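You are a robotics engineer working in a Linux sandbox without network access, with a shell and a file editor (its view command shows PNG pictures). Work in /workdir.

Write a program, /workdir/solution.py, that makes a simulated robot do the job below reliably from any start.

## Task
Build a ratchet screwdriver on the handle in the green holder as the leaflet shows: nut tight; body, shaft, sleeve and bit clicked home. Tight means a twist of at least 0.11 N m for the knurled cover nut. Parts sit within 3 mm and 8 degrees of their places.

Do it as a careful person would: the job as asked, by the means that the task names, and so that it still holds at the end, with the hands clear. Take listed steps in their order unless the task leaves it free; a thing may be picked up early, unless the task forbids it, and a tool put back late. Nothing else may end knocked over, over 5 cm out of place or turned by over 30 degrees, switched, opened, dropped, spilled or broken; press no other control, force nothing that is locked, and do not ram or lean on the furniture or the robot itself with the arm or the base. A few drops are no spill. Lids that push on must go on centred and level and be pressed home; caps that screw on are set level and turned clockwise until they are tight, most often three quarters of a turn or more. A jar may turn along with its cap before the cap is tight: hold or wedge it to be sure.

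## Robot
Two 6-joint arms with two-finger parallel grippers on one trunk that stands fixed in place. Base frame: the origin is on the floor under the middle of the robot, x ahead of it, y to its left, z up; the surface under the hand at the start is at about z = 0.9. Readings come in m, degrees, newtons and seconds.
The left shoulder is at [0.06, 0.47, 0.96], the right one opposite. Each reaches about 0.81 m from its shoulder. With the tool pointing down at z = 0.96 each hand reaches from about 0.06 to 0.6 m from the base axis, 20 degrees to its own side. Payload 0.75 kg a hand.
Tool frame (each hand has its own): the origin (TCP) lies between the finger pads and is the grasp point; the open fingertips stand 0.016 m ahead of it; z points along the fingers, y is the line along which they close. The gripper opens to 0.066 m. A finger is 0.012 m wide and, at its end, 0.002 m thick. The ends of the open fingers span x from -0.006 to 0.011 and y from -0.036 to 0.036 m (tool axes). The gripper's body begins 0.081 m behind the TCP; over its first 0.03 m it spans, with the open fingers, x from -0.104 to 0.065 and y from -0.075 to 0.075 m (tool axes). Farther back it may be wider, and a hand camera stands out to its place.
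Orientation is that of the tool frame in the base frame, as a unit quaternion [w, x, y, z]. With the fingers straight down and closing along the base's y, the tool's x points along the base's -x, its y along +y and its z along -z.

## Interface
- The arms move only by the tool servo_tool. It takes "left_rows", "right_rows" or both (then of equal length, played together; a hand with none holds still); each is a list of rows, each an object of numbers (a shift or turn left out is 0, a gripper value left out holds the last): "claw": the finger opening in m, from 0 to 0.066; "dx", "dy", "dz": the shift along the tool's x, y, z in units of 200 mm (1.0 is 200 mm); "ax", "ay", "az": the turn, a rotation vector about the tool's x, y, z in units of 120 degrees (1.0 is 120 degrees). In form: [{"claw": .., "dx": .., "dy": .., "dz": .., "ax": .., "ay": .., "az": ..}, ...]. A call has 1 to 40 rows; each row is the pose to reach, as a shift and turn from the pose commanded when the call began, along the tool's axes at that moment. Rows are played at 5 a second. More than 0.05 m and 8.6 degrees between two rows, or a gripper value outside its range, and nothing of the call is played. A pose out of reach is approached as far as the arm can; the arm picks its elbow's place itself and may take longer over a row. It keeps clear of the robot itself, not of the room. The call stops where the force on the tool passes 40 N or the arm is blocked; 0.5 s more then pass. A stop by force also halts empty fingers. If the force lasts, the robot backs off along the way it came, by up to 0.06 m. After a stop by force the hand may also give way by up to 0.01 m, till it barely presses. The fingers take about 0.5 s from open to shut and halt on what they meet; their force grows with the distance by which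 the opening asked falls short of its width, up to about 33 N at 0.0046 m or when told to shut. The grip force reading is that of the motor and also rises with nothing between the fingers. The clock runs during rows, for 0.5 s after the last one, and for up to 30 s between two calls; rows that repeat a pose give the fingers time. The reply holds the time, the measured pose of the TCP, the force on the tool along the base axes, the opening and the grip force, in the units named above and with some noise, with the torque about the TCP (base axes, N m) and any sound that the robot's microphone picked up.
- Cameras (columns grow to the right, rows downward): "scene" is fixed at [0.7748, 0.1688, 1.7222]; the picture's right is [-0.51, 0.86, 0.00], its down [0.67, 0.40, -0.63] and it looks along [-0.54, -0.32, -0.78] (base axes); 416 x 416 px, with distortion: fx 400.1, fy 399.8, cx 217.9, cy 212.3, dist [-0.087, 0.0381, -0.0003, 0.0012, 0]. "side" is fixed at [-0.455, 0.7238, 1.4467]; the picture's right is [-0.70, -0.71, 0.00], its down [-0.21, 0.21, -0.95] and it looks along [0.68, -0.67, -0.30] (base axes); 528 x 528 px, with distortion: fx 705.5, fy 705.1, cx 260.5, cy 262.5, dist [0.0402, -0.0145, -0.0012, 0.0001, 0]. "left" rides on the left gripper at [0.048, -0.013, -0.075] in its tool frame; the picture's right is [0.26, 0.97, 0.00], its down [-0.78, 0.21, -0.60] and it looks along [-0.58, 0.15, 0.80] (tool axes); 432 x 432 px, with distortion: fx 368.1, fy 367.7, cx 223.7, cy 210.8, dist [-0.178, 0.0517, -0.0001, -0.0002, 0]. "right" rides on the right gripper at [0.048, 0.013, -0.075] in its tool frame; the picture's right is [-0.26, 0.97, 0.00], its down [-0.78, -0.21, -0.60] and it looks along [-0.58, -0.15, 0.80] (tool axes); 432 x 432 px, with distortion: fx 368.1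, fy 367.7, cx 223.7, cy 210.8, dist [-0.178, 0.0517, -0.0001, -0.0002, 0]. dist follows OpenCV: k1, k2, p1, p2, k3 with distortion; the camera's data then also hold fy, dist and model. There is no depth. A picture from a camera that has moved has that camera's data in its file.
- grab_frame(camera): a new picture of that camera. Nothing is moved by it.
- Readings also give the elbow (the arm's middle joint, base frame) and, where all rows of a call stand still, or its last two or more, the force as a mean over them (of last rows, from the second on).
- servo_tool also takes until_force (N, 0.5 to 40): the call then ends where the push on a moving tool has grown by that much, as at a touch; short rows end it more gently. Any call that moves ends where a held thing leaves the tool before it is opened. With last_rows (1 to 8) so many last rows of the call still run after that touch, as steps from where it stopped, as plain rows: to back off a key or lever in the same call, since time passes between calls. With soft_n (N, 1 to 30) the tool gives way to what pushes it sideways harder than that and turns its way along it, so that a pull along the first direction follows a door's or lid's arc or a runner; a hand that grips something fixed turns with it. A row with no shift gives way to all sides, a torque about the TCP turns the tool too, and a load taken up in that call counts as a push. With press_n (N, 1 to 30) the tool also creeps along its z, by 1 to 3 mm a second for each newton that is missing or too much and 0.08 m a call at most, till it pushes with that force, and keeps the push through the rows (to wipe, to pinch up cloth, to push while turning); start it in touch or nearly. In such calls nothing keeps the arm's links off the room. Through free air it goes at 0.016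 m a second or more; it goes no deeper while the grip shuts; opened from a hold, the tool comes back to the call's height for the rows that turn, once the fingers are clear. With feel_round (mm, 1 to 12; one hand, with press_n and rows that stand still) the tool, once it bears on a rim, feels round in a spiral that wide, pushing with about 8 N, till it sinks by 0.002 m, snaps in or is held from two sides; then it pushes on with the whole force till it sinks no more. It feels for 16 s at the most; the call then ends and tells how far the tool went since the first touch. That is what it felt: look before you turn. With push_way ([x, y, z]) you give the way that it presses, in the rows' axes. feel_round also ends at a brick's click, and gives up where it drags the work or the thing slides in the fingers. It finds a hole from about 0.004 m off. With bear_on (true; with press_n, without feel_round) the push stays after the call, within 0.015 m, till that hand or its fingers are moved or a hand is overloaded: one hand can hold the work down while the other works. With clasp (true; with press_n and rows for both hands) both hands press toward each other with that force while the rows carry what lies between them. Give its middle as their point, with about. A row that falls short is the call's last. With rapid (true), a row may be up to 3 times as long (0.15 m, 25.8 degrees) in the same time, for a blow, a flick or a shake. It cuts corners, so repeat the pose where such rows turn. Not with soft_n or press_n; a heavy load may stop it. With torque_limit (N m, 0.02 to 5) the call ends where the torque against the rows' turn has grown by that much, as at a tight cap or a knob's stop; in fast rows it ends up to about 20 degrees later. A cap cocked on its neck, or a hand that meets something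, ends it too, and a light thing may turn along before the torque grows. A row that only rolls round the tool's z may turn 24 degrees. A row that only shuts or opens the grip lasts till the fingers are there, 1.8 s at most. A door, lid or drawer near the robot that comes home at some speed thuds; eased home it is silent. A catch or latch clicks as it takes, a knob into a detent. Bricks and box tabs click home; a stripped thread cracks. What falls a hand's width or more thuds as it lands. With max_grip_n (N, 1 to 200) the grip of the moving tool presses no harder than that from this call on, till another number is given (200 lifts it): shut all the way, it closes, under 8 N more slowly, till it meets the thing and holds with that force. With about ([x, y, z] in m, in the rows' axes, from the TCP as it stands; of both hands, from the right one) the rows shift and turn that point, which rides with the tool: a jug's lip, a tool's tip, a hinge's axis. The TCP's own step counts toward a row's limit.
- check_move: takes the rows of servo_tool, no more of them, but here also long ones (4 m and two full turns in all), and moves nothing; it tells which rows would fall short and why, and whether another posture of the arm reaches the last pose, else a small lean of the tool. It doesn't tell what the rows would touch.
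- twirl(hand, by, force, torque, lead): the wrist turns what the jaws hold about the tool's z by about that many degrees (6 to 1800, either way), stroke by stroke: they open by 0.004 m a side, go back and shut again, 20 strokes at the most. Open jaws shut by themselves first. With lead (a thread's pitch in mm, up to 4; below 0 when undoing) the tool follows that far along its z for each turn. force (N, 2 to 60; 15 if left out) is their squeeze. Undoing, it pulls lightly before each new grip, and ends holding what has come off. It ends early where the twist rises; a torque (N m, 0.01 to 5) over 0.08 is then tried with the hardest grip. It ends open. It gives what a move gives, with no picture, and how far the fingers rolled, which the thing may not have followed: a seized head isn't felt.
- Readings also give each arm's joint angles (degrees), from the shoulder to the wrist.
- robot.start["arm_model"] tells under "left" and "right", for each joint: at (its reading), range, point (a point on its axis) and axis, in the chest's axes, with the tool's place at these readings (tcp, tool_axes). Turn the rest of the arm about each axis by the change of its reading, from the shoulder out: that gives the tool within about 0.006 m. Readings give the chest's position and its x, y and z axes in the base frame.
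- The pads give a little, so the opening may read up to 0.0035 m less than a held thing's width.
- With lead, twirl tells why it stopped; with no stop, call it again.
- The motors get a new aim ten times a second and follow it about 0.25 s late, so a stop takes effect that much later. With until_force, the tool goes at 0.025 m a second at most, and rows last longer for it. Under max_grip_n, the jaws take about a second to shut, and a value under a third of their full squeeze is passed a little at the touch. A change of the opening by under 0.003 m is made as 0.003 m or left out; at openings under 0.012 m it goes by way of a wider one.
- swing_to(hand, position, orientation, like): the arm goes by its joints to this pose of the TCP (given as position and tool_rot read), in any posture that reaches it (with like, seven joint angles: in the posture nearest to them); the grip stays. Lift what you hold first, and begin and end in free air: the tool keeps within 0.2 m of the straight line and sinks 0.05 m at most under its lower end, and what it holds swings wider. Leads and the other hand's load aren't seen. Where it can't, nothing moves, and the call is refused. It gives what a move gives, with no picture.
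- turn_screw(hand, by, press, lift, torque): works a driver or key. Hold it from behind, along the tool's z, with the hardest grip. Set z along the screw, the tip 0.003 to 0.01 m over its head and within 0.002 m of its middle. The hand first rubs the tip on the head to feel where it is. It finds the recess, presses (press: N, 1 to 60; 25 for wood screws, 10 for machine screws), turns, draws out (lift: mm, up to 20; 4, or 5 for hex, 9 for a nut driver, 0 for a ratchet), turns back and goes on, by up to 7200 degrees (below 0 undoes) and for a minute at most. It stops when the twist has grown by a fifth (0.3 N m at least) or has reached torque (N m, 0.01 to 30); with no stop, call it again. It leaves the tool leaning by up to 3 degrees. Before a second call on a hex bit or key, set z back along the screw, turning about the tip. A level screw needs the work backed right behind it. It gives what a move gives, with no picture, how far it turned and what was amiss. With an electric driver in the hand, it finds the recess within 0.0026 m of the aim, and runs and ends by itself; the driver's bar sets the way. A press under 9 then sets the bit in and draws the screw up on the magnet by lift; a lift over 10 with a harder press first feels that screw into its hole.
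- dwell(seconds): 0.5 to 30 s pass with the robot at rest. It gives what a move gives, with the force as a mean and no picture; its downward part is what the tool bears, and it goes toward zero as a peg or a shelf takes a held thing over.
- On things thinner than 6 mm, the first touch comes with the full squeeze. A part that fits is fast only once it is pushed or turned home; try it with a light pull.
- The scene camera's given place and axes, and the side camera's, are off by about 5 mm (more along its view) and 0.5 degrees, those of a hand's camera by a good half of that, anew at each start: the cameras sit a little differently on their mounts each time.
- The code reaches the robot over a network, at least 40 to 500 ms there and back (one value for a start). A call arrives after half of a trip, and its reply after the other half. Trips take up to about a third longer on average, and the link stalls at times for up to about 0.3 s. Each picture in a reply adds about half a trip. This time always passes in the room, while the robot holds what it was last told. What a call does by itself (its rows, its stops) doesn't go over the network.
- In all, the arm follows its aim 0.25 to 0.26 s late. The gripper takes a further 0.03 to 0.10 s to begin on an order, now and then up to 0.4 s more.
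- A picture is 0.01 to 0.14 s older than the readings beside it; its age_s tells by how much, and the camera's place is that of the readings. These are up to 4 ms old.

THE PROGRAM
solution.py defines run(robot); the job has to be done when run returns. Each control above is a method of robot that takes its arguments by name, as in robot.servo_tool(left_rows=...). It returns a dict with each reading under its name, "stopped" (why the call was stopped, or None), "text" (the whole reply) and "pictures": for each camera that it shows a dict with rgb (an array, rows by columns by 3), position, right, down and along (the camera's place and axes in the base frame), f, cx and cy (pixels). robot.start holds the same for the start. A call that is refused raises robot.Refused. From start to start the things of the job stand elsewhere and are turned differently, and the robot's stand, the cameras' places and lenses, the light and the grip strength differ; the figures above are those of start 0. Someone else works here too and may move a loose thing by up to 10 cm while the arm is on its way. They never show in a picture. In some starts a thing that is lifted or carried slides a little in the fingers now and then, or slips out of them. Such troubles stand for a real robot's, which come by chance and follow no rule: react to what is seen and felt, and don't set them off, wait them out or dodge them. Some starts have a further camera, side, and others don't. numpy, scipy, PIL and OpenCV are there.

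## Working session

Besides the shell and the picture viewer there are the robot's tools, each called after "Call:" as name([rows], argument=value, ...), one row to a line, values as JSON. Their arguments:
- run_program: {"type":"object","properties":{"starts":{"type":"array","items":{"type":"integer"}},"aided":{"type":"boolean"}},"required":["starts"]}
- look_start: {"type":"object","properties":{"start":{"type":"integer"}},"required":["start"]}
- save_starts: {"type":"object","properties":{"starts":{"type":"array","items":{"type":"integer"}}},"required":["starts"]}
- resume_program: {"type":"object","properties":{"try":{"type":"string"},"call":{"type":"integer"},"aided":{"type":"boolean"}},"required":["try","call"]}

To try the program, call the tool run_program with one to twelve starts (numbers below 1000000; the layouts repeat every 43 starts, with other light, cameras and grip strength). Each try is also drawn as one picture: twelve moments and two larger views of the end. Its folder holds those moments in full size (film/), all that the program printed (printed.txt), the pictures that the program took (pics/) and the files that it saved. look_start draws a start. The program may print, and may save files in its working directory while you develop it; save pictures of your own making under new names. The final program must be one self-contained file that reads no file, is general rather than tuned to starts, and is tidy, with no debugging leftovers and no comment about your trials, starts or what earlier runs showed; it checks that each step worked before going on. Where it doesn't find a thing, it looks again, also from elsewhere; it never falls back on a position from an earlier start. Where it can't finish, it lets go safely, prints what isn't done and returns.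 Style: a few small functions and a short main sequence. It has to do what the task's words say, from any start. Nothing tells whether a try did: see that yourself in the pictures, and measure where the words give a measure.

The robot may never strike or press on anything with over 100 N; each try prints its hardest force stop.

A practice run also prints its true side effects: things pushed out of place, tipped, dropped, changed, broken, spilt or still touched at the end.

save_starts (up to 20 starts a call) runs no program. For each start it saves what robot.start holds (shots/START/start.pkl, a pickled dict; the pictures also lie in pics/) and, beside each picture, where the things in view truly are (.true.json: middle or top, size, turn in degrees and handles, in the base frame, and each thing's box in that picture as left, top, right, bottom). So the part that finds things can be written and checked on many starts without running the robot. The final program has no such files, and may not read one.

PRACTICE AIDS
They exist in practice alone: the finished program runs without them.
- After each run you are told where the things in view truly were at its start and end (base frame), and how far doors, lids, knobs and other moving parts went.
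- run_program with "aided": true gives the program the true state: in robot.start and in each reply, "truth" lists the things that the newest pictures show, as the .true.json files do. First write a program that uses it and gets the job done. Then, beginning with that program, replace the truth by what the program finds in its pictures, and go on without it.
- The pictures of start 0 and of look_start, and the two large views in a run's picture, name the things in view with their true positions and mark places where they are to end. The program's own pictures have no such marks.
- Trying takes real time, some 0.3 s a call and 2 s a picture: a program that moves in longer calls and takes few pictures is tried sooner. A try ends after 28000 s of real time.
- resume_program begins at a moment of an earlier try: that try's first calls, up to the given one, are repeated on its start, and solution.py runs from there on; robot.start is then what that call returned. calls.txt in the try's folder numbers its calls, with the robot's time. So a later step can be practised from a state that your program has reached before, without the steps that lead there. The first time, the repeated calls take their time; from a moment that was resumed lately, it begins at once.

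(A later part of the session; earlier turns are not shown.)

```bash
cd /workdir/src; cat a_geo.py b_vis.py c_mod.py
```

```text
"""Builds the ratchet screwdriver on the handle in the green holder.

Poses are 4x4 matrices in the base frame, in metres; the sizes of things are in millimetres.
"""
from collections import namedtuple
from contextlib import suppress
from copy import copy
from itertools import combinations, product

import cv2
import numpy as np
from scipy.spatial import ConvexHull
from scipy.spatial.transform import Rotation

MM, DEG = 1e-3, np.pi / 180
UNITS = np.repeat([MM, DEG], 3)
TABLE = 0.9


class Mishap(Exception):
    """A step that has not worked."""


def require(condition, trouble):
    if not condition:
        raise Mishap(trouble)


# ---------------------------------------------------------------- poses

def turn(vector):
    return cv2.Rodrigues(np.asarray(vector, float))[0]


def frame(place=(0, 0, 0), axes=np.eye(3)):
    pose = np.eye(4)
    pose[:3, :3], pose[:3, 3] = axes, place
    return pose


def shift(x=0, y=0, z=0):
    return frame(np.array([x, y, z]) * MM)


def spin(x=0, y=0, z=0):
    return frame(axes=turn(np.array([x, y, z]) * DEG))


def inv(pose):
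    return frame(-pose[:3, :3].T @ pose[:3, 3], pose[:3, :3].T)


def apply(pose, points):
    return points @ pose[:3, :3].T + pose[:3, 3]


def nudged(pose, change):
    """The pose shifted and turned about its own origin by a 6-vector in its parent's axes."""
    return frame(pose[:3, 3] + change[:3], turn(change[3:]) @ pose[:3, :3])


def change(start, end):
    return np.r_[end[:3, 3] - start[:3, 3], Rotation.from_matrix(end[:3, :3] @ start[:3, :3].T).as_rotvec()]


def between(start, end, step, angle):
    """Poses along the straight way from start to end, at most step mm and angle degrees apart."""
    whole = change(start, end)
    count = int(max(np.linalg.norm(whole[:3]) / (step * MM), np.linalg.norm(whole[3:]) / (angle * DEG))) + 1
    return [nudged(start, whole * (k + 1) / count) for k in range(count)]


def azimuth(vector):
    return np.arctan2(vector[1], vector[0]) / DEG


def upright(pose):
    return pose[2, 2] > 0.7


def turned(pose, step):
    """The pose turned about its own z in steps of so many degrees."""
    return np.array([pose @ spin(z=angle) for angle in range(0, 360, step)])


def grid(xs, ys, step, z=TABLE):
    return np.array([*product(np.arange(*xs, step * MM), np.arange(*ys, step * MM), [z])])


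# ---------------------------------------------------------------- the arms' kinematics

SHOULDER = {'left': np.array([0.06, 0.47, 0.96]), 'right': np.array([0.06, -0.47, 0.96])}
UPPER_ARM, FOREARM, WRIST_TO_TCP, ELBOW_BEND = 0.3059, 0.3, 0.1997, 11.25 * DEG
RANGES = np.array([[-170, -100, 15, -170, 0, -166], [170, 66, 173, 170, 122, 166]]) * DEG


def forward(side, q):
    waist = turn([0, 0, q[0]])
    upper, fore = waist @ turn([0, q[1] + ELBOW_BEND, 0]), waist @ turn([0, q[1] + q[2], 0])
    axes = fore @ turn([0, 0, q[3]]) @ turn([0, q[4], 0]) @ turn([0, 0, q[5]])
    return frame(SHOULDER[side] + upper[:, 2] * UPPER_ARM + fore[:, 2] * FOREARM + axes[:, 2] * WRIST_TO_TCP, axes)


def joints(side, pose):
    """The joint angles for a pose of the TCP, or for a stack of them; beyond reach, those of the stretched arm."""
    x, y, z = (pose[..., :3, 3] - pose[..., :3, 2] * WRIST_TO_TCP - SHOULDER[side]).T
    elbow = np.arccos(np.clip((x * x + y * y + z * z - UPPER_ARM ** 2 - FOREARM ** 2) / (2 * UPPER_ARM * FOREARM), -1, 1))
    waist = np.arctan2(y, x)
    upper = np.arctan2(np.hypot(x, y), z) - np.arctan2(FOREARM * np.sin(elbow), UPPER_ARM + FOREARM * np.cos(elbow))
    cw, sw, cf, sf = np.cos(waist), np.sin(waist), np.cos(upper + elbow), np.sin(upper + elbow)
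    fore = np.array([[cw * cf, sw * cf, -sf], [-sw, cw, 0 * cw], [cw * sf, sw * sf, cf]])
    w = np.einsum('ij...,kj...->ik...', fore, pose[..., :3, :3].T.copy())
    return np.array([waist, upper - ELBOW_BEND, elbow + ELBOW_BEND,
                     np.arctan2(w[1, 2], w[0, 2]), np.arccos(np.clip(w[2, 2], -1, 1)), np.arctan2(w[2, 1], -w[2, 0])]).T


def pointing(heading, lean):
    """Fingers down, leaning out along the heading by lean degrees, with the camera behind them."""
    return spin(z=heading) @ spin(y=180 - lean)


# ---------------------------------------------------------------- shapes, and fitting them to pictures

def polygon(radius, z, count=20, start=0):
    angles = start * DEG + np.arange(count) * 2 * np.pi / count
    return np.c_[radius * np.cos(angles), radius * np.sin(angles), np.full(count, z)]


def hexagon(flats, z):
    return polygon(flats / np.sqrt(3), z, 6, 30)


def oblong(x, y, z):
    return np.array([[x, y, z], [-x, y, z], [-x, -y, z], [x, -y, z]], float)


class Shape:
    """The edges of a rigid thing, the convex blocks that it fills, points on their skin and the holes in their tops."""

    def __init__(self):
        self.lines, self.rings, self.walls, self.blocks, self.holes = [], [], [], [], []
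        self.skin = np.zeros((0, 3))

    def mask(self):
        """The same without edges: it only hides other things."""
        mask = Shape()
        mask.blocks, mask.skin = self.blocks, self.skin
        return mask

    def path(self, points):
        self.lines += list(zip(points[:-1] * MM, points[1:] * MM))
        return self

    def loop(self, points):
        return self.path(np.r_[points, points[:1]])

    def ring(self, radius, z, at=(0, 0)):
        self.rings.append((radius * MM, np.array([*at, z]) * MM))
        return self

    def block(self, *points):
        hull = ConvexHull(np.vstack(points) * MM)
        self.blocks.append(np.unique(hull.equations.round(7), axis=0))
        corners = hull.points[hull.simplices]
        skin = np.linspace(corners, np.roll(corners, 1, 1), 10).reshape(-1, 3)
        self.skin = np.vstack([self.skin, hull.points, skin[np.unique(skin // (5 * MM), axis=0, return_index=True)[1]]])
        return self

    def hole(self, mouth):
        self.holes.append((ConvexHull(mouth[:, :2] * MM).equations, mouth[0, 2] * MM))
        return self

    def cylinder(self, radius, low, high, taper=0):
        self.walls.append((radius * MM, low * MM, high * MM, taper))
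        return self.block(polygon(radius, low), polygon(radius - taper * (high - low), high))

    def prism(self, low, high):
        self.lines += list(zip(low * MM, high * MM))
        return self.block(low, high)

    def edges(self, eye, step):
        """Points along the edges and the outline as seen from eye, and the edges' directions."""
        points, ways, lines = [np.zeros((0, 3))], [np.zeros((0, 3))], list(self.lines)
        for radius, low, high, taper in self.walls:
            radii = radius - taper * (np.array([low, high, eye[2]]) - low)
            if abs(radii[2]) < np.hypot(*eye[:2]):
                for a in np.arctan2(eye[1], eye[0]) + np.arccos(radii[2] / np.hypot(*eye[:2])) * np.array([1, -1]):
                    lines.append(np.c_[radii[:2] * np.cos(a), radii[:2] * np.sin(a), [low, high]])
        for a, b in lines:
            count = int(np.clip(np.linalg.norm(b - a) / step, 1, 60))
            points.append(a + np.outer((np.arange(count) + 0.5) / count, b - a))
            ways.append(np.tile((b - a) / np.linalg.norm(b - a), (count, 1)))
        for radius, middle in self.rings:
            circle = polygon(1, 0, int(np.clip(2 * np.pi * radius / step, 10, 72)))
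            points.append(circle * radius + middle)
            ways.append(circle[:, [1, 0, 2]] * [-1, 1, 0])
        return np.vstack(points), np.vstack(ways)

    def hides(self, eye, points, margin):
        hidden = np.zeros(len(points), bool)
        for planes in self.blocks:
            a, b = planes[:, :3] @ eye + planes[:, 3] - margin, points @ planes[:, :3].T + planes[:, 3] - margin
            cut = a / np.where(a == b, 1, a - b)
            enter, leave = np.where((a > 0) & (b <= 0), cut, 0).max(1), np.where((a <= 0) & (b > 0), cut, 1).min(1)
            hidden |= ~((a > 0) & (b > 0)).any(1) & (enter < leave)
        for sides, z in self.holes:
            mouth = points + (eye - points) * ((z - points[:, 2]) / (eye[2] - points[:, 2]))[:, None]
            inside = [(p[:, :2] @ sides[:, :2].T + sides[:, 2]).max(1) < 0.1 * MM for p in (points, mouth)]
            hidden &= ~((points[:, 2] < z) & inside[0] & inside[1] & (eye[2] > z))
        return hidden

    def distance(self, points):
        """Roughly how far outside the shape each point lies."""
        return np.min([(points @ planes[:, :3].T + planes[:, 3]).max(1) for planes in self.blocks], axis=0)


class Picture:
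    def __init__(self, data):
        self.rgb, self.size = data['rgb'], len(data['rgb'])
        self.lens = np.array([[data['f'], 0, data['cx']], [0, data['fy'], data['cy']], [0, 0, 1]])
        self.distortion = np.asarray(data['dist'], float)
        axes = np.array([data['right'], data['down'], data['along']]).T
        self.pose = frame(data['position'], Rotation.from_matrix(axes).as_matrix())
        self.smooth = cv2.GaussianBlur(self.rgb.astype(np.float32) + 25, (0, 0), 0.7)
        self.free, self.maps = np.ones((self.size, self.size), bool), {}

    def pixels(self, points):
        x, y = (points[..., k] / np.maximum(points[..., 2], 1e-3) for k in (0, 1))
        k1, k2, p1, p2, _ = self.distortion
        r2 = np.minimum(x * x + y * y, 2)
        gain = 1 + r2 * (k1 + r2 * k2)
        gain += 2 * (p1 * y + p2 * x)
        return np.stack([x * gain + p2 * r2, y * gain + p1 * r2], -1) * self.lens.diagonal()[:2] + self.lens[:2, 2]

    def rays(self, pixels):
        flat = cv2.undistortPointsIter(np.asarray(pixels, float).reshape(-1, 1, 2), self.lens, self.distortion,
                                       None, None, (3, 20, 1e-6))[:, 0]
        return np.c_[flat, np.ones(len(flat))]

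    def colours(self, pixels):
        pixels = pixels.astype(np.float32)
        return cv2.remap(self.smooth, pixels[..., 0], pixels[..., 1], cv2.INTER_LINEAR, borderMode=cv2.BORDER_REPLICATE)

    def outline(self, shapes, spacing=4):
        """The edge points in view of [(shape, pose in the camera)]: owners, places, pixels and normals."""
        found = []
        for k, (shape, pose) in enumerate(shapes):
            eye = inv(pose)[:3, 3]
            points, ways = shape.edges(eye, spacing * np.linalg.norm(eye) / self.lens[0, 0])
            placed = apply(pose, points)
            pixels = self.pixels(placed)
            along = self.pixels(apply(pose, points + ways * 1e-4)) - pixels
            length = np.linalg.norm(along, axis=1) + 1e-9
            ok = (pixels > 3).all(1) & (pixels < self.size - 4).all(1) & (length * placed[:, 2] > 2.5e-5 * self.lens[0, 0])
            ok &= placed[:, 2] > 0.02
            for other, where in shapes:
                if ok.any():
                    margin = -0.2 * MM if other.lines or other.rings else 0.8 * MM
                    ok[ok] = ~other.hides(inv(where)[:3, 3], apply(inv(where), placed[ok]), margin)
            found.append((np.full(ok.sum(), k), placed[ok], pixels[ok], (along[:, ::-1] * [1, -1] / length[:, None])[ok]))
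        return [np.concatenate(column) for column in zip(*found)]

    def cover(self, shapes):
        """Leaves what [(shape, pose in the camera)] fill out of the ratings."""
        cells = np.mgrid[1:self.size:3, 1:self.size:3].T
        far, taken = self.rays(cells) * 3, False
        for shape, pose in shapes:
            taken |= shape.hides(inv(pose)[:3, 3], apply(inv(pose), far), 1.2 * MM)
        taken = cv2.resize(np.float32(taken).reshape(cells.shape[:2]), self.free.shape)
        self.free, self.maps = self.free & (taken == 0), {}

    def shows(self, pixels):
        """Which of the pixels lie in the picture and aren't covered."""
        cells = np.clip(pixels + 1.5, 0, self.size + 1).astype(int)
        return np.pad(self.free, 1)[cells[..., 1], cells[..., 0]]

    def stands_out(self, inner, outer):
        """For rows of inner and outer pixels: up to 1, how far the inner alone differ from the outer ones' usual colour."""
        hidden = [np.repeat(~self.shows(pixels)[..., None], 3, -1) for pixels in (inner, outer)]
        colours = [np.ma.array(np.log(self.colours(pixels)), mask=mask) for pixels, mask in zip((inner, outer), hidden)]
        ground, shares = np.ma.median(colours[1], axis=1, keepdims=True), []
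        for ratio in (colour - ground for colour in colours):
            difference = np.sqrt(0.08 * ratio.mean(2) ** 2 + 3 * ratio.var(2))
            shares.append((difference ** 2 / (difference ** 2 + 0.06 ** 2)).mean(1).filled(0))
        return (shares[0] - shares[1]) * (hidden[1].mean((1, 2)) < 0.6)

    def rate(self, pixels, normals, blur):
        """How well each set of pixels lies on edges with these normals, give or take blur pixels."""
        if blur not in self.maps:
            light = cv2.GaussianBlur(np.log(self.smooth), (0, 0), 0.3 + blur / 6)
            gx, gy, maps = cv2.Sobel(light, -1, 1, 0) / 8, cv2.Sobel(light, -1, 0, 1) / 8, []
            for c, s, _ in polygon(1, 0, 16)[:8]:
                edge = np.maximum(np.linalg.norm(gx * c + gy * s, axis=2) - np.linalg.norm(gx * s - gy * c, axis=2), 0)
                edge = cv2.dilate(np.float32(edge / (edge + 0.04) * self.free), np.ones((blur // 2 * 2 + 1,) * 2))
                edge = cv2.GaussianBlur(edge, (0, 0), blur * 0.6) - 0.7 * cv2.GaussianBlur(edge, (0, 0), 4 + 2 * blur)
                maps.append(np.pad(edge * self.free, 1))
            self.maps[blur] = np.array(maps)
        ways = np.round(np.arctan2(normals[:, 1], normals[:, 0]) * 8 / np.pi).astype(int) % 8
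        cells = np.clip(pixels + 1.5, 0, self.size + 1).astype(int)
        return self.maps[blur][ways, cells[..., 1], cells[..., 0]].sum(-1) / (len(ways) + 10)

    def steps(self, pixels, normals, reach):
        """The offsets along the normals of the four strongest colour steps near each pixel, and their trust."""
        offsets = np.arange(-reach - 1.5, reach + 1.6, 0.5)
        line = pixels[:, None] + normals[:, None] * offsets[None, :, None]
        profile = sum(self.colours(line + normals[:, None, ::-1] * [k, -k]) for k in (-1.2, 0, 1.2)) / 3
        rise, level = profile[:, 2:] - profile[:, :-2], profile[:, 1:-1]
        light = rise.sum(2) / level.sum(2)
        power = np.sqrt(light ** 2 + 2 * ((rise / level - light[..., None]) ** 2).sum(2))
        slope = power * level.mean(2)
        a, b, c = slope[:, :-2], slope[:, 1:-1], slope[:, 2:]
        peaks = np.where((b > a) & (b >= c), power[:, 1:-1], 0)
        places = offsets[2:-2] + np.clip(0.25 * (a - c) / np.minimum(a - 2 * b + c, -1e-9), -1, 1)
        best = np.argsort(-peaks, 1)[:, :4]
        places, peaks = np.take_along_axis(places, best, 1), np.take_along_axis(peaks, best, 1)
        return places, peaks ** 2 / (peaks ** 2 + 0.03 ** 2) * np.sqrt(peaks / (peaks[:, :1] + 1e-9))


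def linearised(picture, scene, z):
    """The outline of scene(z): owners, pixels, normals, and how the pixels move with z."""
    shapes = scene(z)
    owners, placed, pixels, normals = picture.outline(shapes)
    slopes = []
    for unit in np.eye(len(z)):
        moves = np.array([pose @ inv(old) for (_, pose), (_, old) in zip(scene(z + 1e-3 * unit), shapes)])[owners]
        slopes.append((picture.pixels(np.einsum('nij,nj->ni', moves[:, :3, :3], placed) + moves[:, :3, 3]) - pixels) / 1e-3)
    return owners, pixels, normals, np.array(slopes)


def guesses(picture, scene, count):
    """Likely values of z, by rating random ones on ever sharper edges and breeding from the best."""
    _, pixels, normals, slopes = linearised(picture, scene, np.zeros(count))
    if len(pixels) < 8:
        return []
    few, random = slice(0, None, len(pixels) // 200 + 1), np.random.default_rng(0)
    pixels, normals, slopes = pixels[few], normals[few], slopes[:, few]
    scatter = np.median(np.linalg.norm(slopes, axis=(0, 2))) + 0.1
    best, noise = np.zeros((1, count)), 1.2
    for blur in [blur for blur in (12, 7, 4, 2) if blur <= max(scatter, 2)]:
        for _ in range(2):
            z = best[random.integers(len(best), size=1500)] + random.normal(0, noise, (1500, count))
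            rates = picture.rate(pixels + np.tensordot(z, slopes, 1), normals, blur) - 0.002 * (z ** 2).sum(1)
            best, noise = z[np.argsort(-rates)[:30]], min(noise * 0.7, 1.2 * blur / scatter)
    return [best[0]]


def refined(picture, scene, z):
    """Lays the outline of scene(z) on the nearest edges. Returns a score, z, the points' owners and their match."""
    for reach in (7, 4, 2.5):
        owners, pixels, normals, slopes = linearised(picture, scene, z)
        if len(owners) < 8:
            return 0, z, owners, np.zeros(len(owners))
        places, trust = picture.steps(pixels, normals, reach)
        slopes, step = (slopes * normals).sum(2).T, np.zeros(len(z))
        for width in np.geomspace(reach * 0.6, max(0.6, reach * 0.2), 10):
            misses = places - (slopes @ step)[:, None]
            match = trust * np.exp(-0.5 * (misses / width) ** 2)
            weights = match / (match.sum(1, keepdims=True) + 0.2) / max(1.0, width * 1.5) ** 2
            normal = slopes.T @ (slopes * weights.sum(1)[:, None]) + np.eye(len(z))
            step += np.linalg.solve(normal, slopes.T @ (weights * misses).sum(1) - z - step)
        z = z + step
    return (match.max(1).sum() - z @ z / 2) / (len(match) + 5), z, owners, match.max(1)


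def fit(picture, scene, spread):
    """Adjusts x, expected near 0 within spread, till the [(shape, pose)] of scene(x) lie on the picture's edges.

    Returns a score, x, and for each edge point its shape's index and how well it is matched."""
    def scaled(z):
        return scene(z * spread)

    starts = [np.zeros(len(spread))] + guesses(picture, scaled, len(spread))
    score, z, owners, match = max((refined(picture, scaled, z) for z in starts), key=lambda result: result[0])
    return score, z * spread, owners, match


def search(picture, view, shapes, attitudes, spots, blur):
    """The poses, best first, in which a group of [(shape, pose)] suits the picture: these attitudes on these spots."""
    spots, found = spots[picture.shows(picture.pixels(apply(view, spots)))], []
    tiles = np.round(spots / (0.25 * (inv(view)[2, 3] - TABLE))) @ [1, 100, 0]
    for tile in (spots[tiles == number] for number in np.unique(tiles)):
        for attitude in attitudes:
            base = view @ frame(tile.mean(0)) @ attitude
            _, placed, _, normals = picture.outline([(shape, base @ pose) for shape, pose in shapes], 2 * blur)
            rates = picture.rate(picture.pixels(placed + (tile - tile.mean(0))[:, None] @ view[:3, :3].T), normals, blur)
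            found.append((rates.max(), frame(tile[rates.argmax()]) @ attitude))
    return [pose for _, pose in sorted(found, key=lambda entry: -entry[0])]


def specks(picture, view, spots, size):
    """The few spots on which something of about this size seems to lie."""
    spots = spots[::len(spots) // 30000 + 1]
    inner, outer = (picture.pixels(apply(view, spots[:, None] + polygon(radius, height, count) * MM))
                    for radius, height, count in ((1.5, 2.5, 5), (0.6 * size + 4, 0, 16)))
    rates, found = picture.stands_out(inner, outer) if len(spots) else np.zeros(0), []
    while len(found) < 5 and rates.max(initial=0) > 0.15:
        found.append(spots[rates.argmax()])
        rates[np.linalg.norm(spots - found[-1], axis=1) < 0.7 * size * MM] = 0
    return found


def distinctness(picture, points):
    """How well the figure of these points, given in the camera, stands out from what is round it."""
    pixels = picture.pixels(points)
    hull = ConvexHull(pixels)
    corners = pixels[hull.vertices]
    rim = np.linspace(corners, np.roll(corners, 1, 0), 8).reshape(-1, 2)
    outward = hull.equations[(rim @ hull.equations[:, :2].T + hull.equations[:, 2]).argmax(1), :2]
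    inner = 0.8 * pixels + 0.2 * pixels.mean(0)
    return picture.stands_out(inner[None], (rim + outward * (3 + 0.6 / points[:, 2].mean()))[None])[0]


# ---------------------------------------------------------------- the things

def body_shape():
    shape = Shape().prism(hexagon(12.7, 1), hexagon(12.7, 20)).cylinder(17.3, 20, 23.1).cylinder(15.3, 23.1, 43.2)
    shape.ring(17.3, 20).ring(17.3, 23.1).ring(15.3, 43.2).ring(14.45, 44).block(polygon(14.4, 44), polygon(14.4, 40))
    slot = np.array([[4.35, 7, 44], [4.35, 12.85, 44], [-4.35, 12.85, 44], [-4.35, 7, 44]])
    for side in ([1, 1, 1], [-1, -1, 1]):
        shape.path(slot * side).path(polygon(8.3, 44, 36, -55)[:12] * side).path(polygon(7.4, 43.1, 36, -50)[:11] * side)
    return shape.hole(polygon(8.3, 44))


def board_shape():
    return Shape().loop(oblong(62, 140, 0)).ring(3.87, 0, SPARE_HOLE).block(oblong(62, 140, 0), oblong(62, 140, -25))


def holder_shape():
    shape = Shape().loop(oblong(37.55, 49.45, 7.8)).block(oblong(37.5, 49.5, 0), oblong(37.5, 49.5, 7.8))
    shape.cylinder(26.7, 7.8, 63.6).ring(26.7, 7.8).ring(26.7, 63.6).ring(20.35, 63.6)
    return shape.ring(4.1, 11.8, (0, 38.7)).ring(4.1, 11.8, (0, -38.7))


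def handle_shape():
    shape = Shape().ring(17.0, 107).loop(hexagon(13.1, 105.5)).hole(polygon(9, 107))
    return shape.block(polygon(14, 47), polygon(14, 99)).block(polygon(17, 101), polygon(17, 107))


def leaflet_shape():
    sheet = np.array([[-95, 210, 6], [-95, -210, 6], [56, -210, 265], [56, 210, 265]], float)
    return Shape().loop(sheet).loop(oblong(96, 210, 2)).block(sheet, oblong(96, 210, 1))


def finger_shape():
    """The finger on the tool's +y side, shut."""
    near, far, thick = np.array([8.8, 0, 16.15]), np.array([-1, -0.1, 15.9]), np.array([0, 1.58, 0])
    inner, back, outer = np.array([18.7, 5.66, -36]), np.array([-22.95, 6, -45]), np.array([18.26, 23.36, -32])
    shape = Shape().path(np.array([inner, near, far, back])).path(np.array([near + thick, outer]))
    shape.block(near, far, near + thick, far + thick, inner, back, outer, [-19, 25, -45])
    return shape.block([(x, y, z) for x, z in ((21, -38), (33, -50), (33, -70), (0, -70), (0, -38)) for y in (5, 50)])


def gripper_shape():
    """The rail, the two cameras and the wrist."""
    shape = Shape()
    for x, length, width, front, back in ((0, 32, 75, -72, -102), (48, 18, 24, -68, -95),
                                          (-65, 40, 24, -81, -128), (0, 36, 36, -100, -230)):
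        shape.block(oblong(length, width, front) + [x, 0, 0], oblong(length, width, back) + [x, 0, 0])
    return shape


FINGER, GRIPPER, FOREARM_SHAPE = finger_shape(), gripper_shape(), Shape().block(polygon(37, 0, 8), polygon(37, -300, 8))
TIP = shift(3.9, 0, 16)

SHAPES = {
    'body': body_shape(),
    'bush': Shape().cylinder(7, 0.3, 11.7).ring(7, 0.3).ring(6.65, 12).ring(4.9, 12).ring(4.33, 11).hole(polygon(4.9, 12)),
    'pawl': Shape().prism(oblong(4, 2.5, 1), oblong(4, 2.5, 26)).loop(oblong(4, 2.5, 26)).loop(oblong(4, 2.5, 1)),
    'gear': Shape().cylinder(4, 0.8, 9).cylinder(6.95, 9, 17).cylinder(5.56, 17, 30.7).ring(6.95, 9).ring(6.95, 17)
    .ring(5.15, 31).loop(hexagon(6.6, 29.9)).hole(polygon(4.8, 31)),
    'collar': Shape().cylinder(19, 0, 13).ring(19, 0).ring(19, 13).ring(16.6, 13).ring(15.72, 11.9).ring(15.72, 0.8)
    .hole(polygon(16.6, 13)),
    'nut': Shape().cylinder(19.4, 0, 15).ring(19.4, 0).ring(18.74, 18).ring(7.07, 18).ring(6.1, 16.85).ring(16.3, 0)
    .block(polygon(18.7, 18), polygon(18.7, 14)).hole(polygon(7.07, 18)),
    'shaft': Shape().prism(hexagon(6.35, 1), hexagon(6.35, 12)).cylinder(5.5, 12, 14.5).cylinder(4, 14.5, 58.4)
    .cylinder(5.3, 60, 73.2).loop(hexagon(6.35, 0.2)).ring(5.5, 12).ring(5.5, 14.4).ring(4, 16).ring(4, 28).ring(4, 44.7)
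    .ring(4, 58.4).ring(5.3, 60).ring(3.85, 74).ring(3.2, 73.5).hole(polygon(4.4, 74)),
    'magnet': Shape().cylinder(2.95, 0.6, 13.4).ring(2.95, 13.3),
    'sleeve': Shape().cylinder(7.5, 0.3, 28.5).ring(7.5, 0.3).ring(7.5, 28.5).ring(6.3, 30).loop(hexagon(6.6, 29))
    .ring(5.6, 0).hole(polygon(4.8, 30)),
    'bit': Shape().prism(hexagon(6.35, 0.5), hexagon(6.35, 14.5)).loop(hexagon(6.35, 0.3)).cylinder(2.85, 14.5, 20)
    .cylinder(2.8, 20, 24.7, 0.46),
}

# rack: its place on the board; seat: its place on the host; symmetry: degrees after which it fits again;
# grip, width, step: the height at which it is held, its width from there up, and the degrees between ways to hold it;
# mouth, depth: how far above the seat its foot meets the host, and where it is let go; push: the opening to click it with
Kind = namedtuple('Kind', 'name rack host seat symmetry height grip width step mouth depth push')
KINDS = [
    Kind('body', (30, 100, -20), 'handle', (0, 0, 87), 180, 44, 32, 30.6, 15, 20, 2, 21),
    Kind('bush', (-30, 110, 0), 'body', (0, 0, 24), 30, 12, 6, 14, 15, 20, 16, None),
    Kind('pawl 1', (-30, 65, -9), 'body', (0, 10, 24), 180, 27, 18, 5, 180, 20, 5, None),
    Kind('pawl 2', (-30, 20, -9), 'body', (0, -10, 24), 180, 27, 18, 5, 180, 20, 5, None),
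    Kind('gear', (30, 40, -9), 'body', (0, 0, 27), 60, 31, 22, 11.1, 15, 15, 4, None),
    Kind('collar', (30, -58, 0), 'body', (0, 0, 24), 360, 13, 3.5, 38, 15, 19.5, 0, None),
    Kind('nut', (30, -116, 0), 'body', (0, 0, 38), 30, 18, 5, 38.8, 15, 12, 4, None),
    Kind('shaft', (30, -10, -12), 'gear', (0, 0, 19), 60, 74, 28, 10.6, 15, 12, 3, 0),
    Kind('magnet', (-30, -25, -4), 'shaft', (0, 0, 65), 30, 14, 8.5, 5.9, 15, 9, 3, None),
    Kind('sleeve', (-30, -70, 0), 'shaft', (0, 0, 62), 60, 30, 18, 15, 15, 12, 2, 0),
    Kind('bit', None, 'sleeve', (0, 0, 17), 60, 25, 12, 6.35, 60, 13, 6, 14),
]
SPARE_HOLE = (-30, -115)
HOLES = np.array([kind.rack[:2] for kind in KINDS if kind.rack and kind.rack[2]] + [SPARE_HOLE])
```

```bash
cd /workdir/src; cat d_hand.py e_bench.py
```

```text
# ---------------------------------------------------------------- the hands

PLAY = np.array([0.11, 1.0, 0.42, 0.17, 0.3, 0.17]) * DEG
STIFFNESS = np.array([2.4, 2.65, 4.5, 0.9, 1.5, 0.15]) / DEG


class Hand:
    """One arm: its readings, corrected by what its camera has seen, and moves that allow for the joints' friction."""

    def __init__(self, robot, side):
        self.robot, self.side, self.reply = robot, side, robot.start
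        self.aim, self.clicked, self.thudded = self.reading(), False, False
        self.offsets, self.checked, self.memory = np.zeros(6), None, []
        self.sag, self.play = np.array([0, 1.25, 0.25, 0, 0.1, 0]) * DEG, PLAY.copy()
        across = 1 if side == 'right' else -1
        self.rest = frame([0.28, -0.45 * across, 1.18]) @ pointing(0, 0)
        self.mount = shift(48.25, 12.8 * across, -74.3) @ spin(z=-165.16 * across) @ spin(y=36.65) @ spin(z=-90)
        self.mount = self.mount @ nudged(np.eye(4), self.mount_error())

    def mount_error(self):
        """How the camera sits on its mount, by the fingers in its first picture."""
        return fit(Picture(self.reply['pictures'][self.side]),
                   lambda x: self.fingers(inv(self.mount @ nudged(np.eye(4), x)), self.width(), FINGER),
                   np.array([2, 2, 4, 0.25, 0.25, 0.25]) * UNITS)[1]

    def read(self, name):
        return self.reply[f'{self.side}_{name}']

    def reading(self):
        return frame(self.read('position'), Rotation.from_quat(np.roll(self.read('tool_rot'), -1)).as_matrix())

    def width(self):
        return self.read('gripper_width') / MM

    def angles(self):
        return joints(self.side, self.reading())

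    def pose(self):
        return forward(self.side, self.angles() + self.offsets)

    def correct(self, pose):
        """Takes this, which the camera has shown, for its true pose."""
        self.offsets, self.checked = joints(self.side, pose) - self.angles(), self.angles()
        self.memory.append((self.checked, self.offsets))

    def recall(self, pose):
        """Takes up the correction from the posture that was most like that of this pose."""
        if self.memory:
            self.offsets = min(self.memory[::-1], key=lambda entry: abs(entry[0] - joints(self.side, pose)).sum())[1]

    def resting(self):
        return np.linalg.norm((self.pose() - self.rest)[:3, 3]) < 0.06

    def doubt(self, scale=1):
        """By how many mm and degrees its pose may be off, after the way it has come since its camera checked it."""
        if self.checked is None:
            return np.repeat([6, 3], 3) * scale
        way = abs(self.angles() - self.checked).sum() / DEG
        return np.minimum(np.repeat([1, 0.3], 3) * min(0.5 + 0.04 * way, 4) * scale, 4.5)

    def fingers(self, tool, opening, shape=FINGER.mask()):
        return [(shape, tool @ frame([0, side * opening * MM / 2, 0], np.diag([1, side, 1]))) for side in (1, -1)]

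    def limbs(self, tool, opening):
        pitch, roll = joints(self.side, tool)[4:] / DEG
        wrist = tool @ frame([0, 0, -WRIST_TO_TCP]) @ spin(z=-roll) @ spin(y=-pitch)
        return self.fingers(tool, opening) + [(GRIPPER, tool), (FOREARM_SHAPE, wrist)]

    def levers(self, point):
        """How far a point of the tool moves for each joint's turn."""
        q = self.angles() + self.offsets
        return np.array([(forward(self.side, q + 1e-5 * unit) - forward(self.side, q)) @ point[:, 3] / 1e-5
                         for unit in np.eye(6)])[:, :3]

    def snap(self):
        return Picture(self.robot.grab_frame(camera=self.side)['pictures'][self.side])

    def send(self, aims, opening=None, lag=30, **options):
        """Plays poses as rows; the arm has to end within lag mm of them."""
        for first in range(0, len(aims), 40):
            rows = []
            for aim in aims[first:first + 40]:
                amounts = change(np.eye(4), inv(self.aim) @ aim) / np.repeat([0.2, 120 * DEG], 3)
                rows.append(dict(zip(('dx', 'dy', 'dz', 'ax', 'ay', 'az'), map(float, amounts))))
                if opening is not None:
                    rows[-1]['claw'] = float(min(opening, 66) * MM)
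            self.reply = self.robot.servo_tool(**{f'{self.side}_rows': rows}, **options)
            self.clicked |= 'snap' in self.reply['text']
            self.thudded |= 'thud' in self.reply['text']
            held = forward(self.side, self.angles() - self.sag)
            trouble = self.reply['stopped'] or np.linalg.norm(held[:3, 3] - aim[:3, 3]) > lag * MM and 'the arm is held back'
            self.aim = held if trouble else aim
            require(not trouble, trouble)

    def swing(self, pose):
        """Through free air to a pose; this also makes sure where the arm is told to be."""
        rotation = np.roll(Rotation.from_matrix(pose[:3, :3]).as_quat(), 1)
        like = np.insert(joints(self.side, pose) / DEG, 2, 0)
        self.reply = self.robot.swing_to(hand=self.side, position=pose[:3, 3].tolist(), orientation=rotation.tolist(),
                                         like=like.tolist())
        self.aim = pose

    def grip(self, opening, force=200):
        self.send([self.aim] * 2, opening, max_grip_n=force)
        return self.width()

    def drive(self, goals, opening=None, learn=True):
        """Through joint angles: each joint is led by its play in the way it turns, and at the end eased again."""
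        ways = np.clip(np.diff([self.angles(), *goals], axis=0) / (0.03 * DEG), -1, 1)
        for k in range(1, len(ways)):
            ways[k] = np.where(ways[k] == 0, ways[k - 1], ways[k])
        aims = [goal - self.sag + way * self.play for goal, way in zip(goals, ways)]
        aims = [forward(self.side, q) for q in aims + [aims[-1]] * 2 + [goals[-1] - self.sag]]
        self.send([aim for pair in zip([self.aim] + aims, aims) for aim in between(*pair, 48, 8.4)], opening)
        if learn:
            miss = np.clip(self.angles() - goals[-1], -1.5 * DEG, 1.5 * DEG)
            lesson = np.array([0.2, 0.5, 0.25, 0.2, 0.25, 0.2]) * miss * (abs(ways[-1]) == 1)
            self.sag += 0.55 * lesson
            self.play = np.clip(self.play - 0.45 * lesson * ways[-1], 0.5 * PLAY, 1.7 * PLAY)

    def way(self, poses, step):
        """Poses along straight ways from here through the given ones, turning as the joints would."""
        way = []
        for start, end in zip((self.pose(), *poses), poses):
            first, last = joints(self.side, start), joints(self.side, end)
            count = int(max(np.linalg.norm(end[:3, 3] - start[:3, 3]) / MM, 4 * abs(last - first).max() / DEG) / step) + 1
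            for place, q in zip(np.linspace(start[:3, 3], end[:3, 3], count + 1)[1:], np.linspace(first, last, count + 1)[1:]):
                way.append(forward(self.side, np.clip(joints(self.side, frame(place, forward(self.side, q)[:3, :3])), *RANGES)))
        return np.array(way)

    def move(self, *poses, step=20, opening=None, learn=True):
        self.drive(joints(self.side, self.way(poses, step)) - self.offsets, opening, learn)

    def rise(self, height):
        self.move(shift(z=height) @ self.pose(), step=5)

    def finest_joints(self, point):
        """The shoulder, for the height, and the two joints that move a point of the tool sideways most finely."""
        levers = self.levers(point)
        lengths = np.linalg.norm(levers, axis=1) + 1e-6
        coarseness = PLAY * lengths / MM + 0.08 / lengths
        return max(([1, *pair] for pair in combinations((0, 2, 3, 4), 2)),
                   key=lambda trio: abs(np.linalg.det(levers[trio])) / lengths[trio].prod() / coarseness[trio[1:]].sum())

    def settle(self, goal, point, within, slack=1):
        """Brings a point of the tool to its goal: within so many mm sideways, and slack mm in height.

        The joints stick and slip, so the last bit is tried with few of them, from a run-up, till it fits."""
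        for count in range(20):
            trio, miss = self.finest_joints(point), change(self.pose() @ point, goal @ point)
            per_mm = MM / np.linalg.norm(self.levers(point)[trio], axis=1)
            misses = np.linalg.solve(self.levers(point)[trio].T, miss[:3]) / per_mm
            needed = abs(misses) > np.array([slack, within, within]) * max(1, count / 10)
            if (abs(misses) > [5, 3, 3]).any() or np.linalg.norm(miss[3:]) > 1.3 * DEG:
                self.move(goal)
            elif needed.any():
                run_up = -np.sign(misses) * [0, 2.4, 2.4] * (abs(misses) < 1.4)
                self.drive([self.angles() + step * needed * per_mm @ np.eye(6)[trio] for step in (run_up, run_up, misses)])
            else:
                break

    def above(self, goal, point):
        return (self.pose() @ point - goal @ point)[2, 3] / MM

    def dip(self, goal, point):
        """Down by the shoulder alone, so that no other joint slips, to the goal's height or till held up."""
        per_mm = np.eye(6)[1] * MM / np.linalg.norm(self.levers(point)[1])
        for extra in (0, 1.5, 3):
            rest = self.above(goal, point)
            if rest > 0.5:
                self.drive([self.angles() + per_mm * (rest + extra) * share for share in (0.3, 0.6, 1)], learn=False)

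    def touch(self, point):
        """Down in short steps till held up."""
        for _ in range(8):
            self.dip(goal := shift(z=-3) @ self.pose(), point)
            if self.above(goal, point) > 1.8:
                break

    def enter(self, goal, point):
        """Lines up a point of the tool so that the shoulder alone takes it through its goal, and does so."""
        per_mm = np.eye(6)[1] * MM / np.linalg.norm(self.levers(point)[1])
        self.settle(forward(self.side, joints(self.side, goal) - 4 * per_mm), point, 0.3, 2)
        self.dip(shift(z=-2) @ goal, point)

    def sink(self, goal, point):
        """Straight down in short stages to the goal or till held up. Returns whether it went freely all the way."""
        extra, free = 0, True
        while (rest := self.above(goal, point)) > 0.8 and extra < 7:
            self.move(shift(z=max(rest - 5, 0) - extra) @ goal, step=2, learn=False)
            extra = 0 if rest - self.above(goal, point) > 1 else extra + 2.5
            free = free and (not extra or rest < 3)
        return free

    def press(self, point, force):
        """Pushes straight down with a point of the tool, each joint led by its share of the load, and eases again."""
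        load = -self.levers(point)[:, 2] * force / STIFFNESS + np.eye(6)[1] * self.play
        for shares in ((0.2, 0.4, 0.6, 0.8, 1, 1, 1, 1), (0.6, 0.3, 0)):
            self.send([forward(self.side, self.angles() - self.sag + load * share) for share in shares], lag=150)


# ---------------------------------------------------------------- what is known of the bench

class Thing:
    """Something rigid, whose pose is kept relative to what carries it."""

    def __init__(self, name, shape, parent=None, local=np.eye(4), kind=None):
        self.name, self.shape, self.parent, self.local, self.kind = name, shape, parent, local, kind
        self.known, self.missed, self.misfits, self.width, self.leeway = False, False, 0, 0, 0

    def pose(self):
        return self.parent.pose() @ self.local if self.parent else self.local

    def root(self):
        return self.parent.root() if isinstance(self.parent, Thing) else self

    def points(self):
        return apply(self.pose(), self.shape.skin)

    def shown(self, matches, least, unseen=True):
        """Whether its edges are matched this well; less is asked of one that has proved hard to see."""
        return bool(matches[self] > least - min(self.leeway, 0.15)) if self in matches else unseen

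    def put(self, parent, pose):
        self.parent, self.local = parent, inv(parent.pose()) @ pose if parent else pose


class Bench:
    def __init__(self, robot):
        self.robot, self.left, self.right = robot, Hand(robot, 'left'), Hand(robot, 'right')
        self.hands = self.right, self.left
        self.board, self.holder = Thing('board', board_shape()), Thing('holder', holder_shape())
        self.leaflet = Thing('leaflet', leaflet_shape())
        self.handle = Thing('handle', handle_shape(), self.holder, shift(z=8))
        self.parts = [Thing(kind.name, SHAPES[kind.name.split()[0]], kind.rack and self.board, shift(*kind.rack or ()), kind)
                      for kind in KINDS]
        self.things = [self.board, self.holder, self.leaflet, self.handle, *self.parts]

    def known(self, but=None):
        return [thing for thing in self.things if thing.known and thing is not but]

    def host(self, part):
        return next(thing for thing in self.things if thing.name == part.kind.host)

    def seat(self, part):
        return self.host(part).pose() @ shift(*part.kind.seat)

    def finished(self, but):
        """A copy with the other parts on their seats."""
        later = copy(self)
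        later.things = [copy(thing) if thing.kind and thing is not but else thing for thing in self.things]
        for part in later.known(but):
            if part.kind:
                part.parent, part.local = later.host(part), shift(*part.kind.seat)
        return later

    def load(self, hand):
        return next((part for part in self.parts if part.parent is hand), None)

    def on_board(self, points):
        """How many mm inside the board's outline the points lie."""
        return (np.array([62, 140]) - abs(apply(inv(self.board.pose()), points)[..., :2]) / MM).min(-1)

    def footing(self, pose):
        """What carries a loose part in this pose: the board, or else nothing."""
        return self.board if pose[2, 3] > TABLE + 0.02 and self.on_board(pose[:3, 3]) > -10 else None

    def off_holes(self, points):
        """How many mm from the nearest of the board's holes the points lie."""
        return np.linalg.norm(apply(inv(self.board.pose()), points)[:, None, :2] / MM - HOLES, axis=2).min(1)

    def area(self, xs, ys, step):
        """A grid of spots on the table, laid out along the axes of the holder, which is screwed to it."""
        return apply(self.holder.pose(), grid(xs, ys, step, 0))

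    def ground(self, points):
        """The spots under these points: on the board, on the holder's foot or on the table."""
        on_foot = (abs(apply(inv(self.holder.pose()), points)[:, :2]) < [37.5 * MM, 49.5 * MM]).all(1)
        return np.c_[points[:, :2], np.where(self.on_board(points) > 0, self.board.pose()[2, 3], TABLE + 7.8 * MM * on_foot)]


class Obstacles:
    """Things that the hands have to keep clear of."""

    def __init__(self, things):
        self.shapes = [(thing.shape, thing.pose()) for thing in things]
        self.large = [(shape, inv(pose)) for shape, pose in self.shapes if np.ptp(shape.skin, axis=0).max() > 0.09]
        self.points, self.rooms = np.vstack([np.zeros((0, 3)), *(thing.points() for thing in things)]), {}

    def room(self, hand, tool, opening, load=None):
        """The gap in mm between them and the hand with its load, less an allowance that grows away from the fingertips."""
        def least(gaps, points):
            allowance = np.minimum(0.06 * np.linalg.norm(points - (tool @ TIP)[:3, 3], axis=1), 10 * MM)
            return (gaps - allowance).min(initial=1) / MM

        key = hand.side, opening, (tool.round(5) + 0).tobytes()
        if key not in self.rooms:
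            limbs = hand.limbs(tool, opening) + ([(load.shape, tool @ load.local)] if load else [])
            own = np.vstack([apply(pose, shape.skin) for shape, pose in limbs]) + [0, 0, 2 * MM]
            gaps = [least(own[:, 2] - TABLE, own)] + [least(shape.distance(apply(back, own)), own) for shape, back in self.large]
            for shape, pose in limbs:
                local = apply(inv(pose), self.points)
                near = ((local > shape.skin.min(0) - 0.03) & (local < shape.skin.max(0) + 0.03)).all(1)
                gaps.append(least(shape.distance(local[near]), self.points[near]))
            self.rooms[key] = min(gaps)
        return self.rooms[key]

    def near(self, pose):
        """Their points near a pose, other than those of the board."""
        return self.points[(abs(self.points - pose[:3, 3]).max(1) < 0.09) & (abs(self.points[:, 2] - TABLE - 0.025) > 1e-4)]

    def seen(self, hand, tool, points, opening=66):
        """Which of the points the hand's camera would see."""
        camera = tool @ hand.mount
        local = apply(inv(camera), points)
        seen = abs(local[:, :2]).max(1) < 0.52 * local[:, 2]
        for shape, pose in self.shapes + hand.fingers(tool, opening):
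            seen[seen] = ~shape.hides((inv(pose) @ camera)[:3, 3], apply(inv(pose), points[seen]), -0.2 * MM)
        return seen
```

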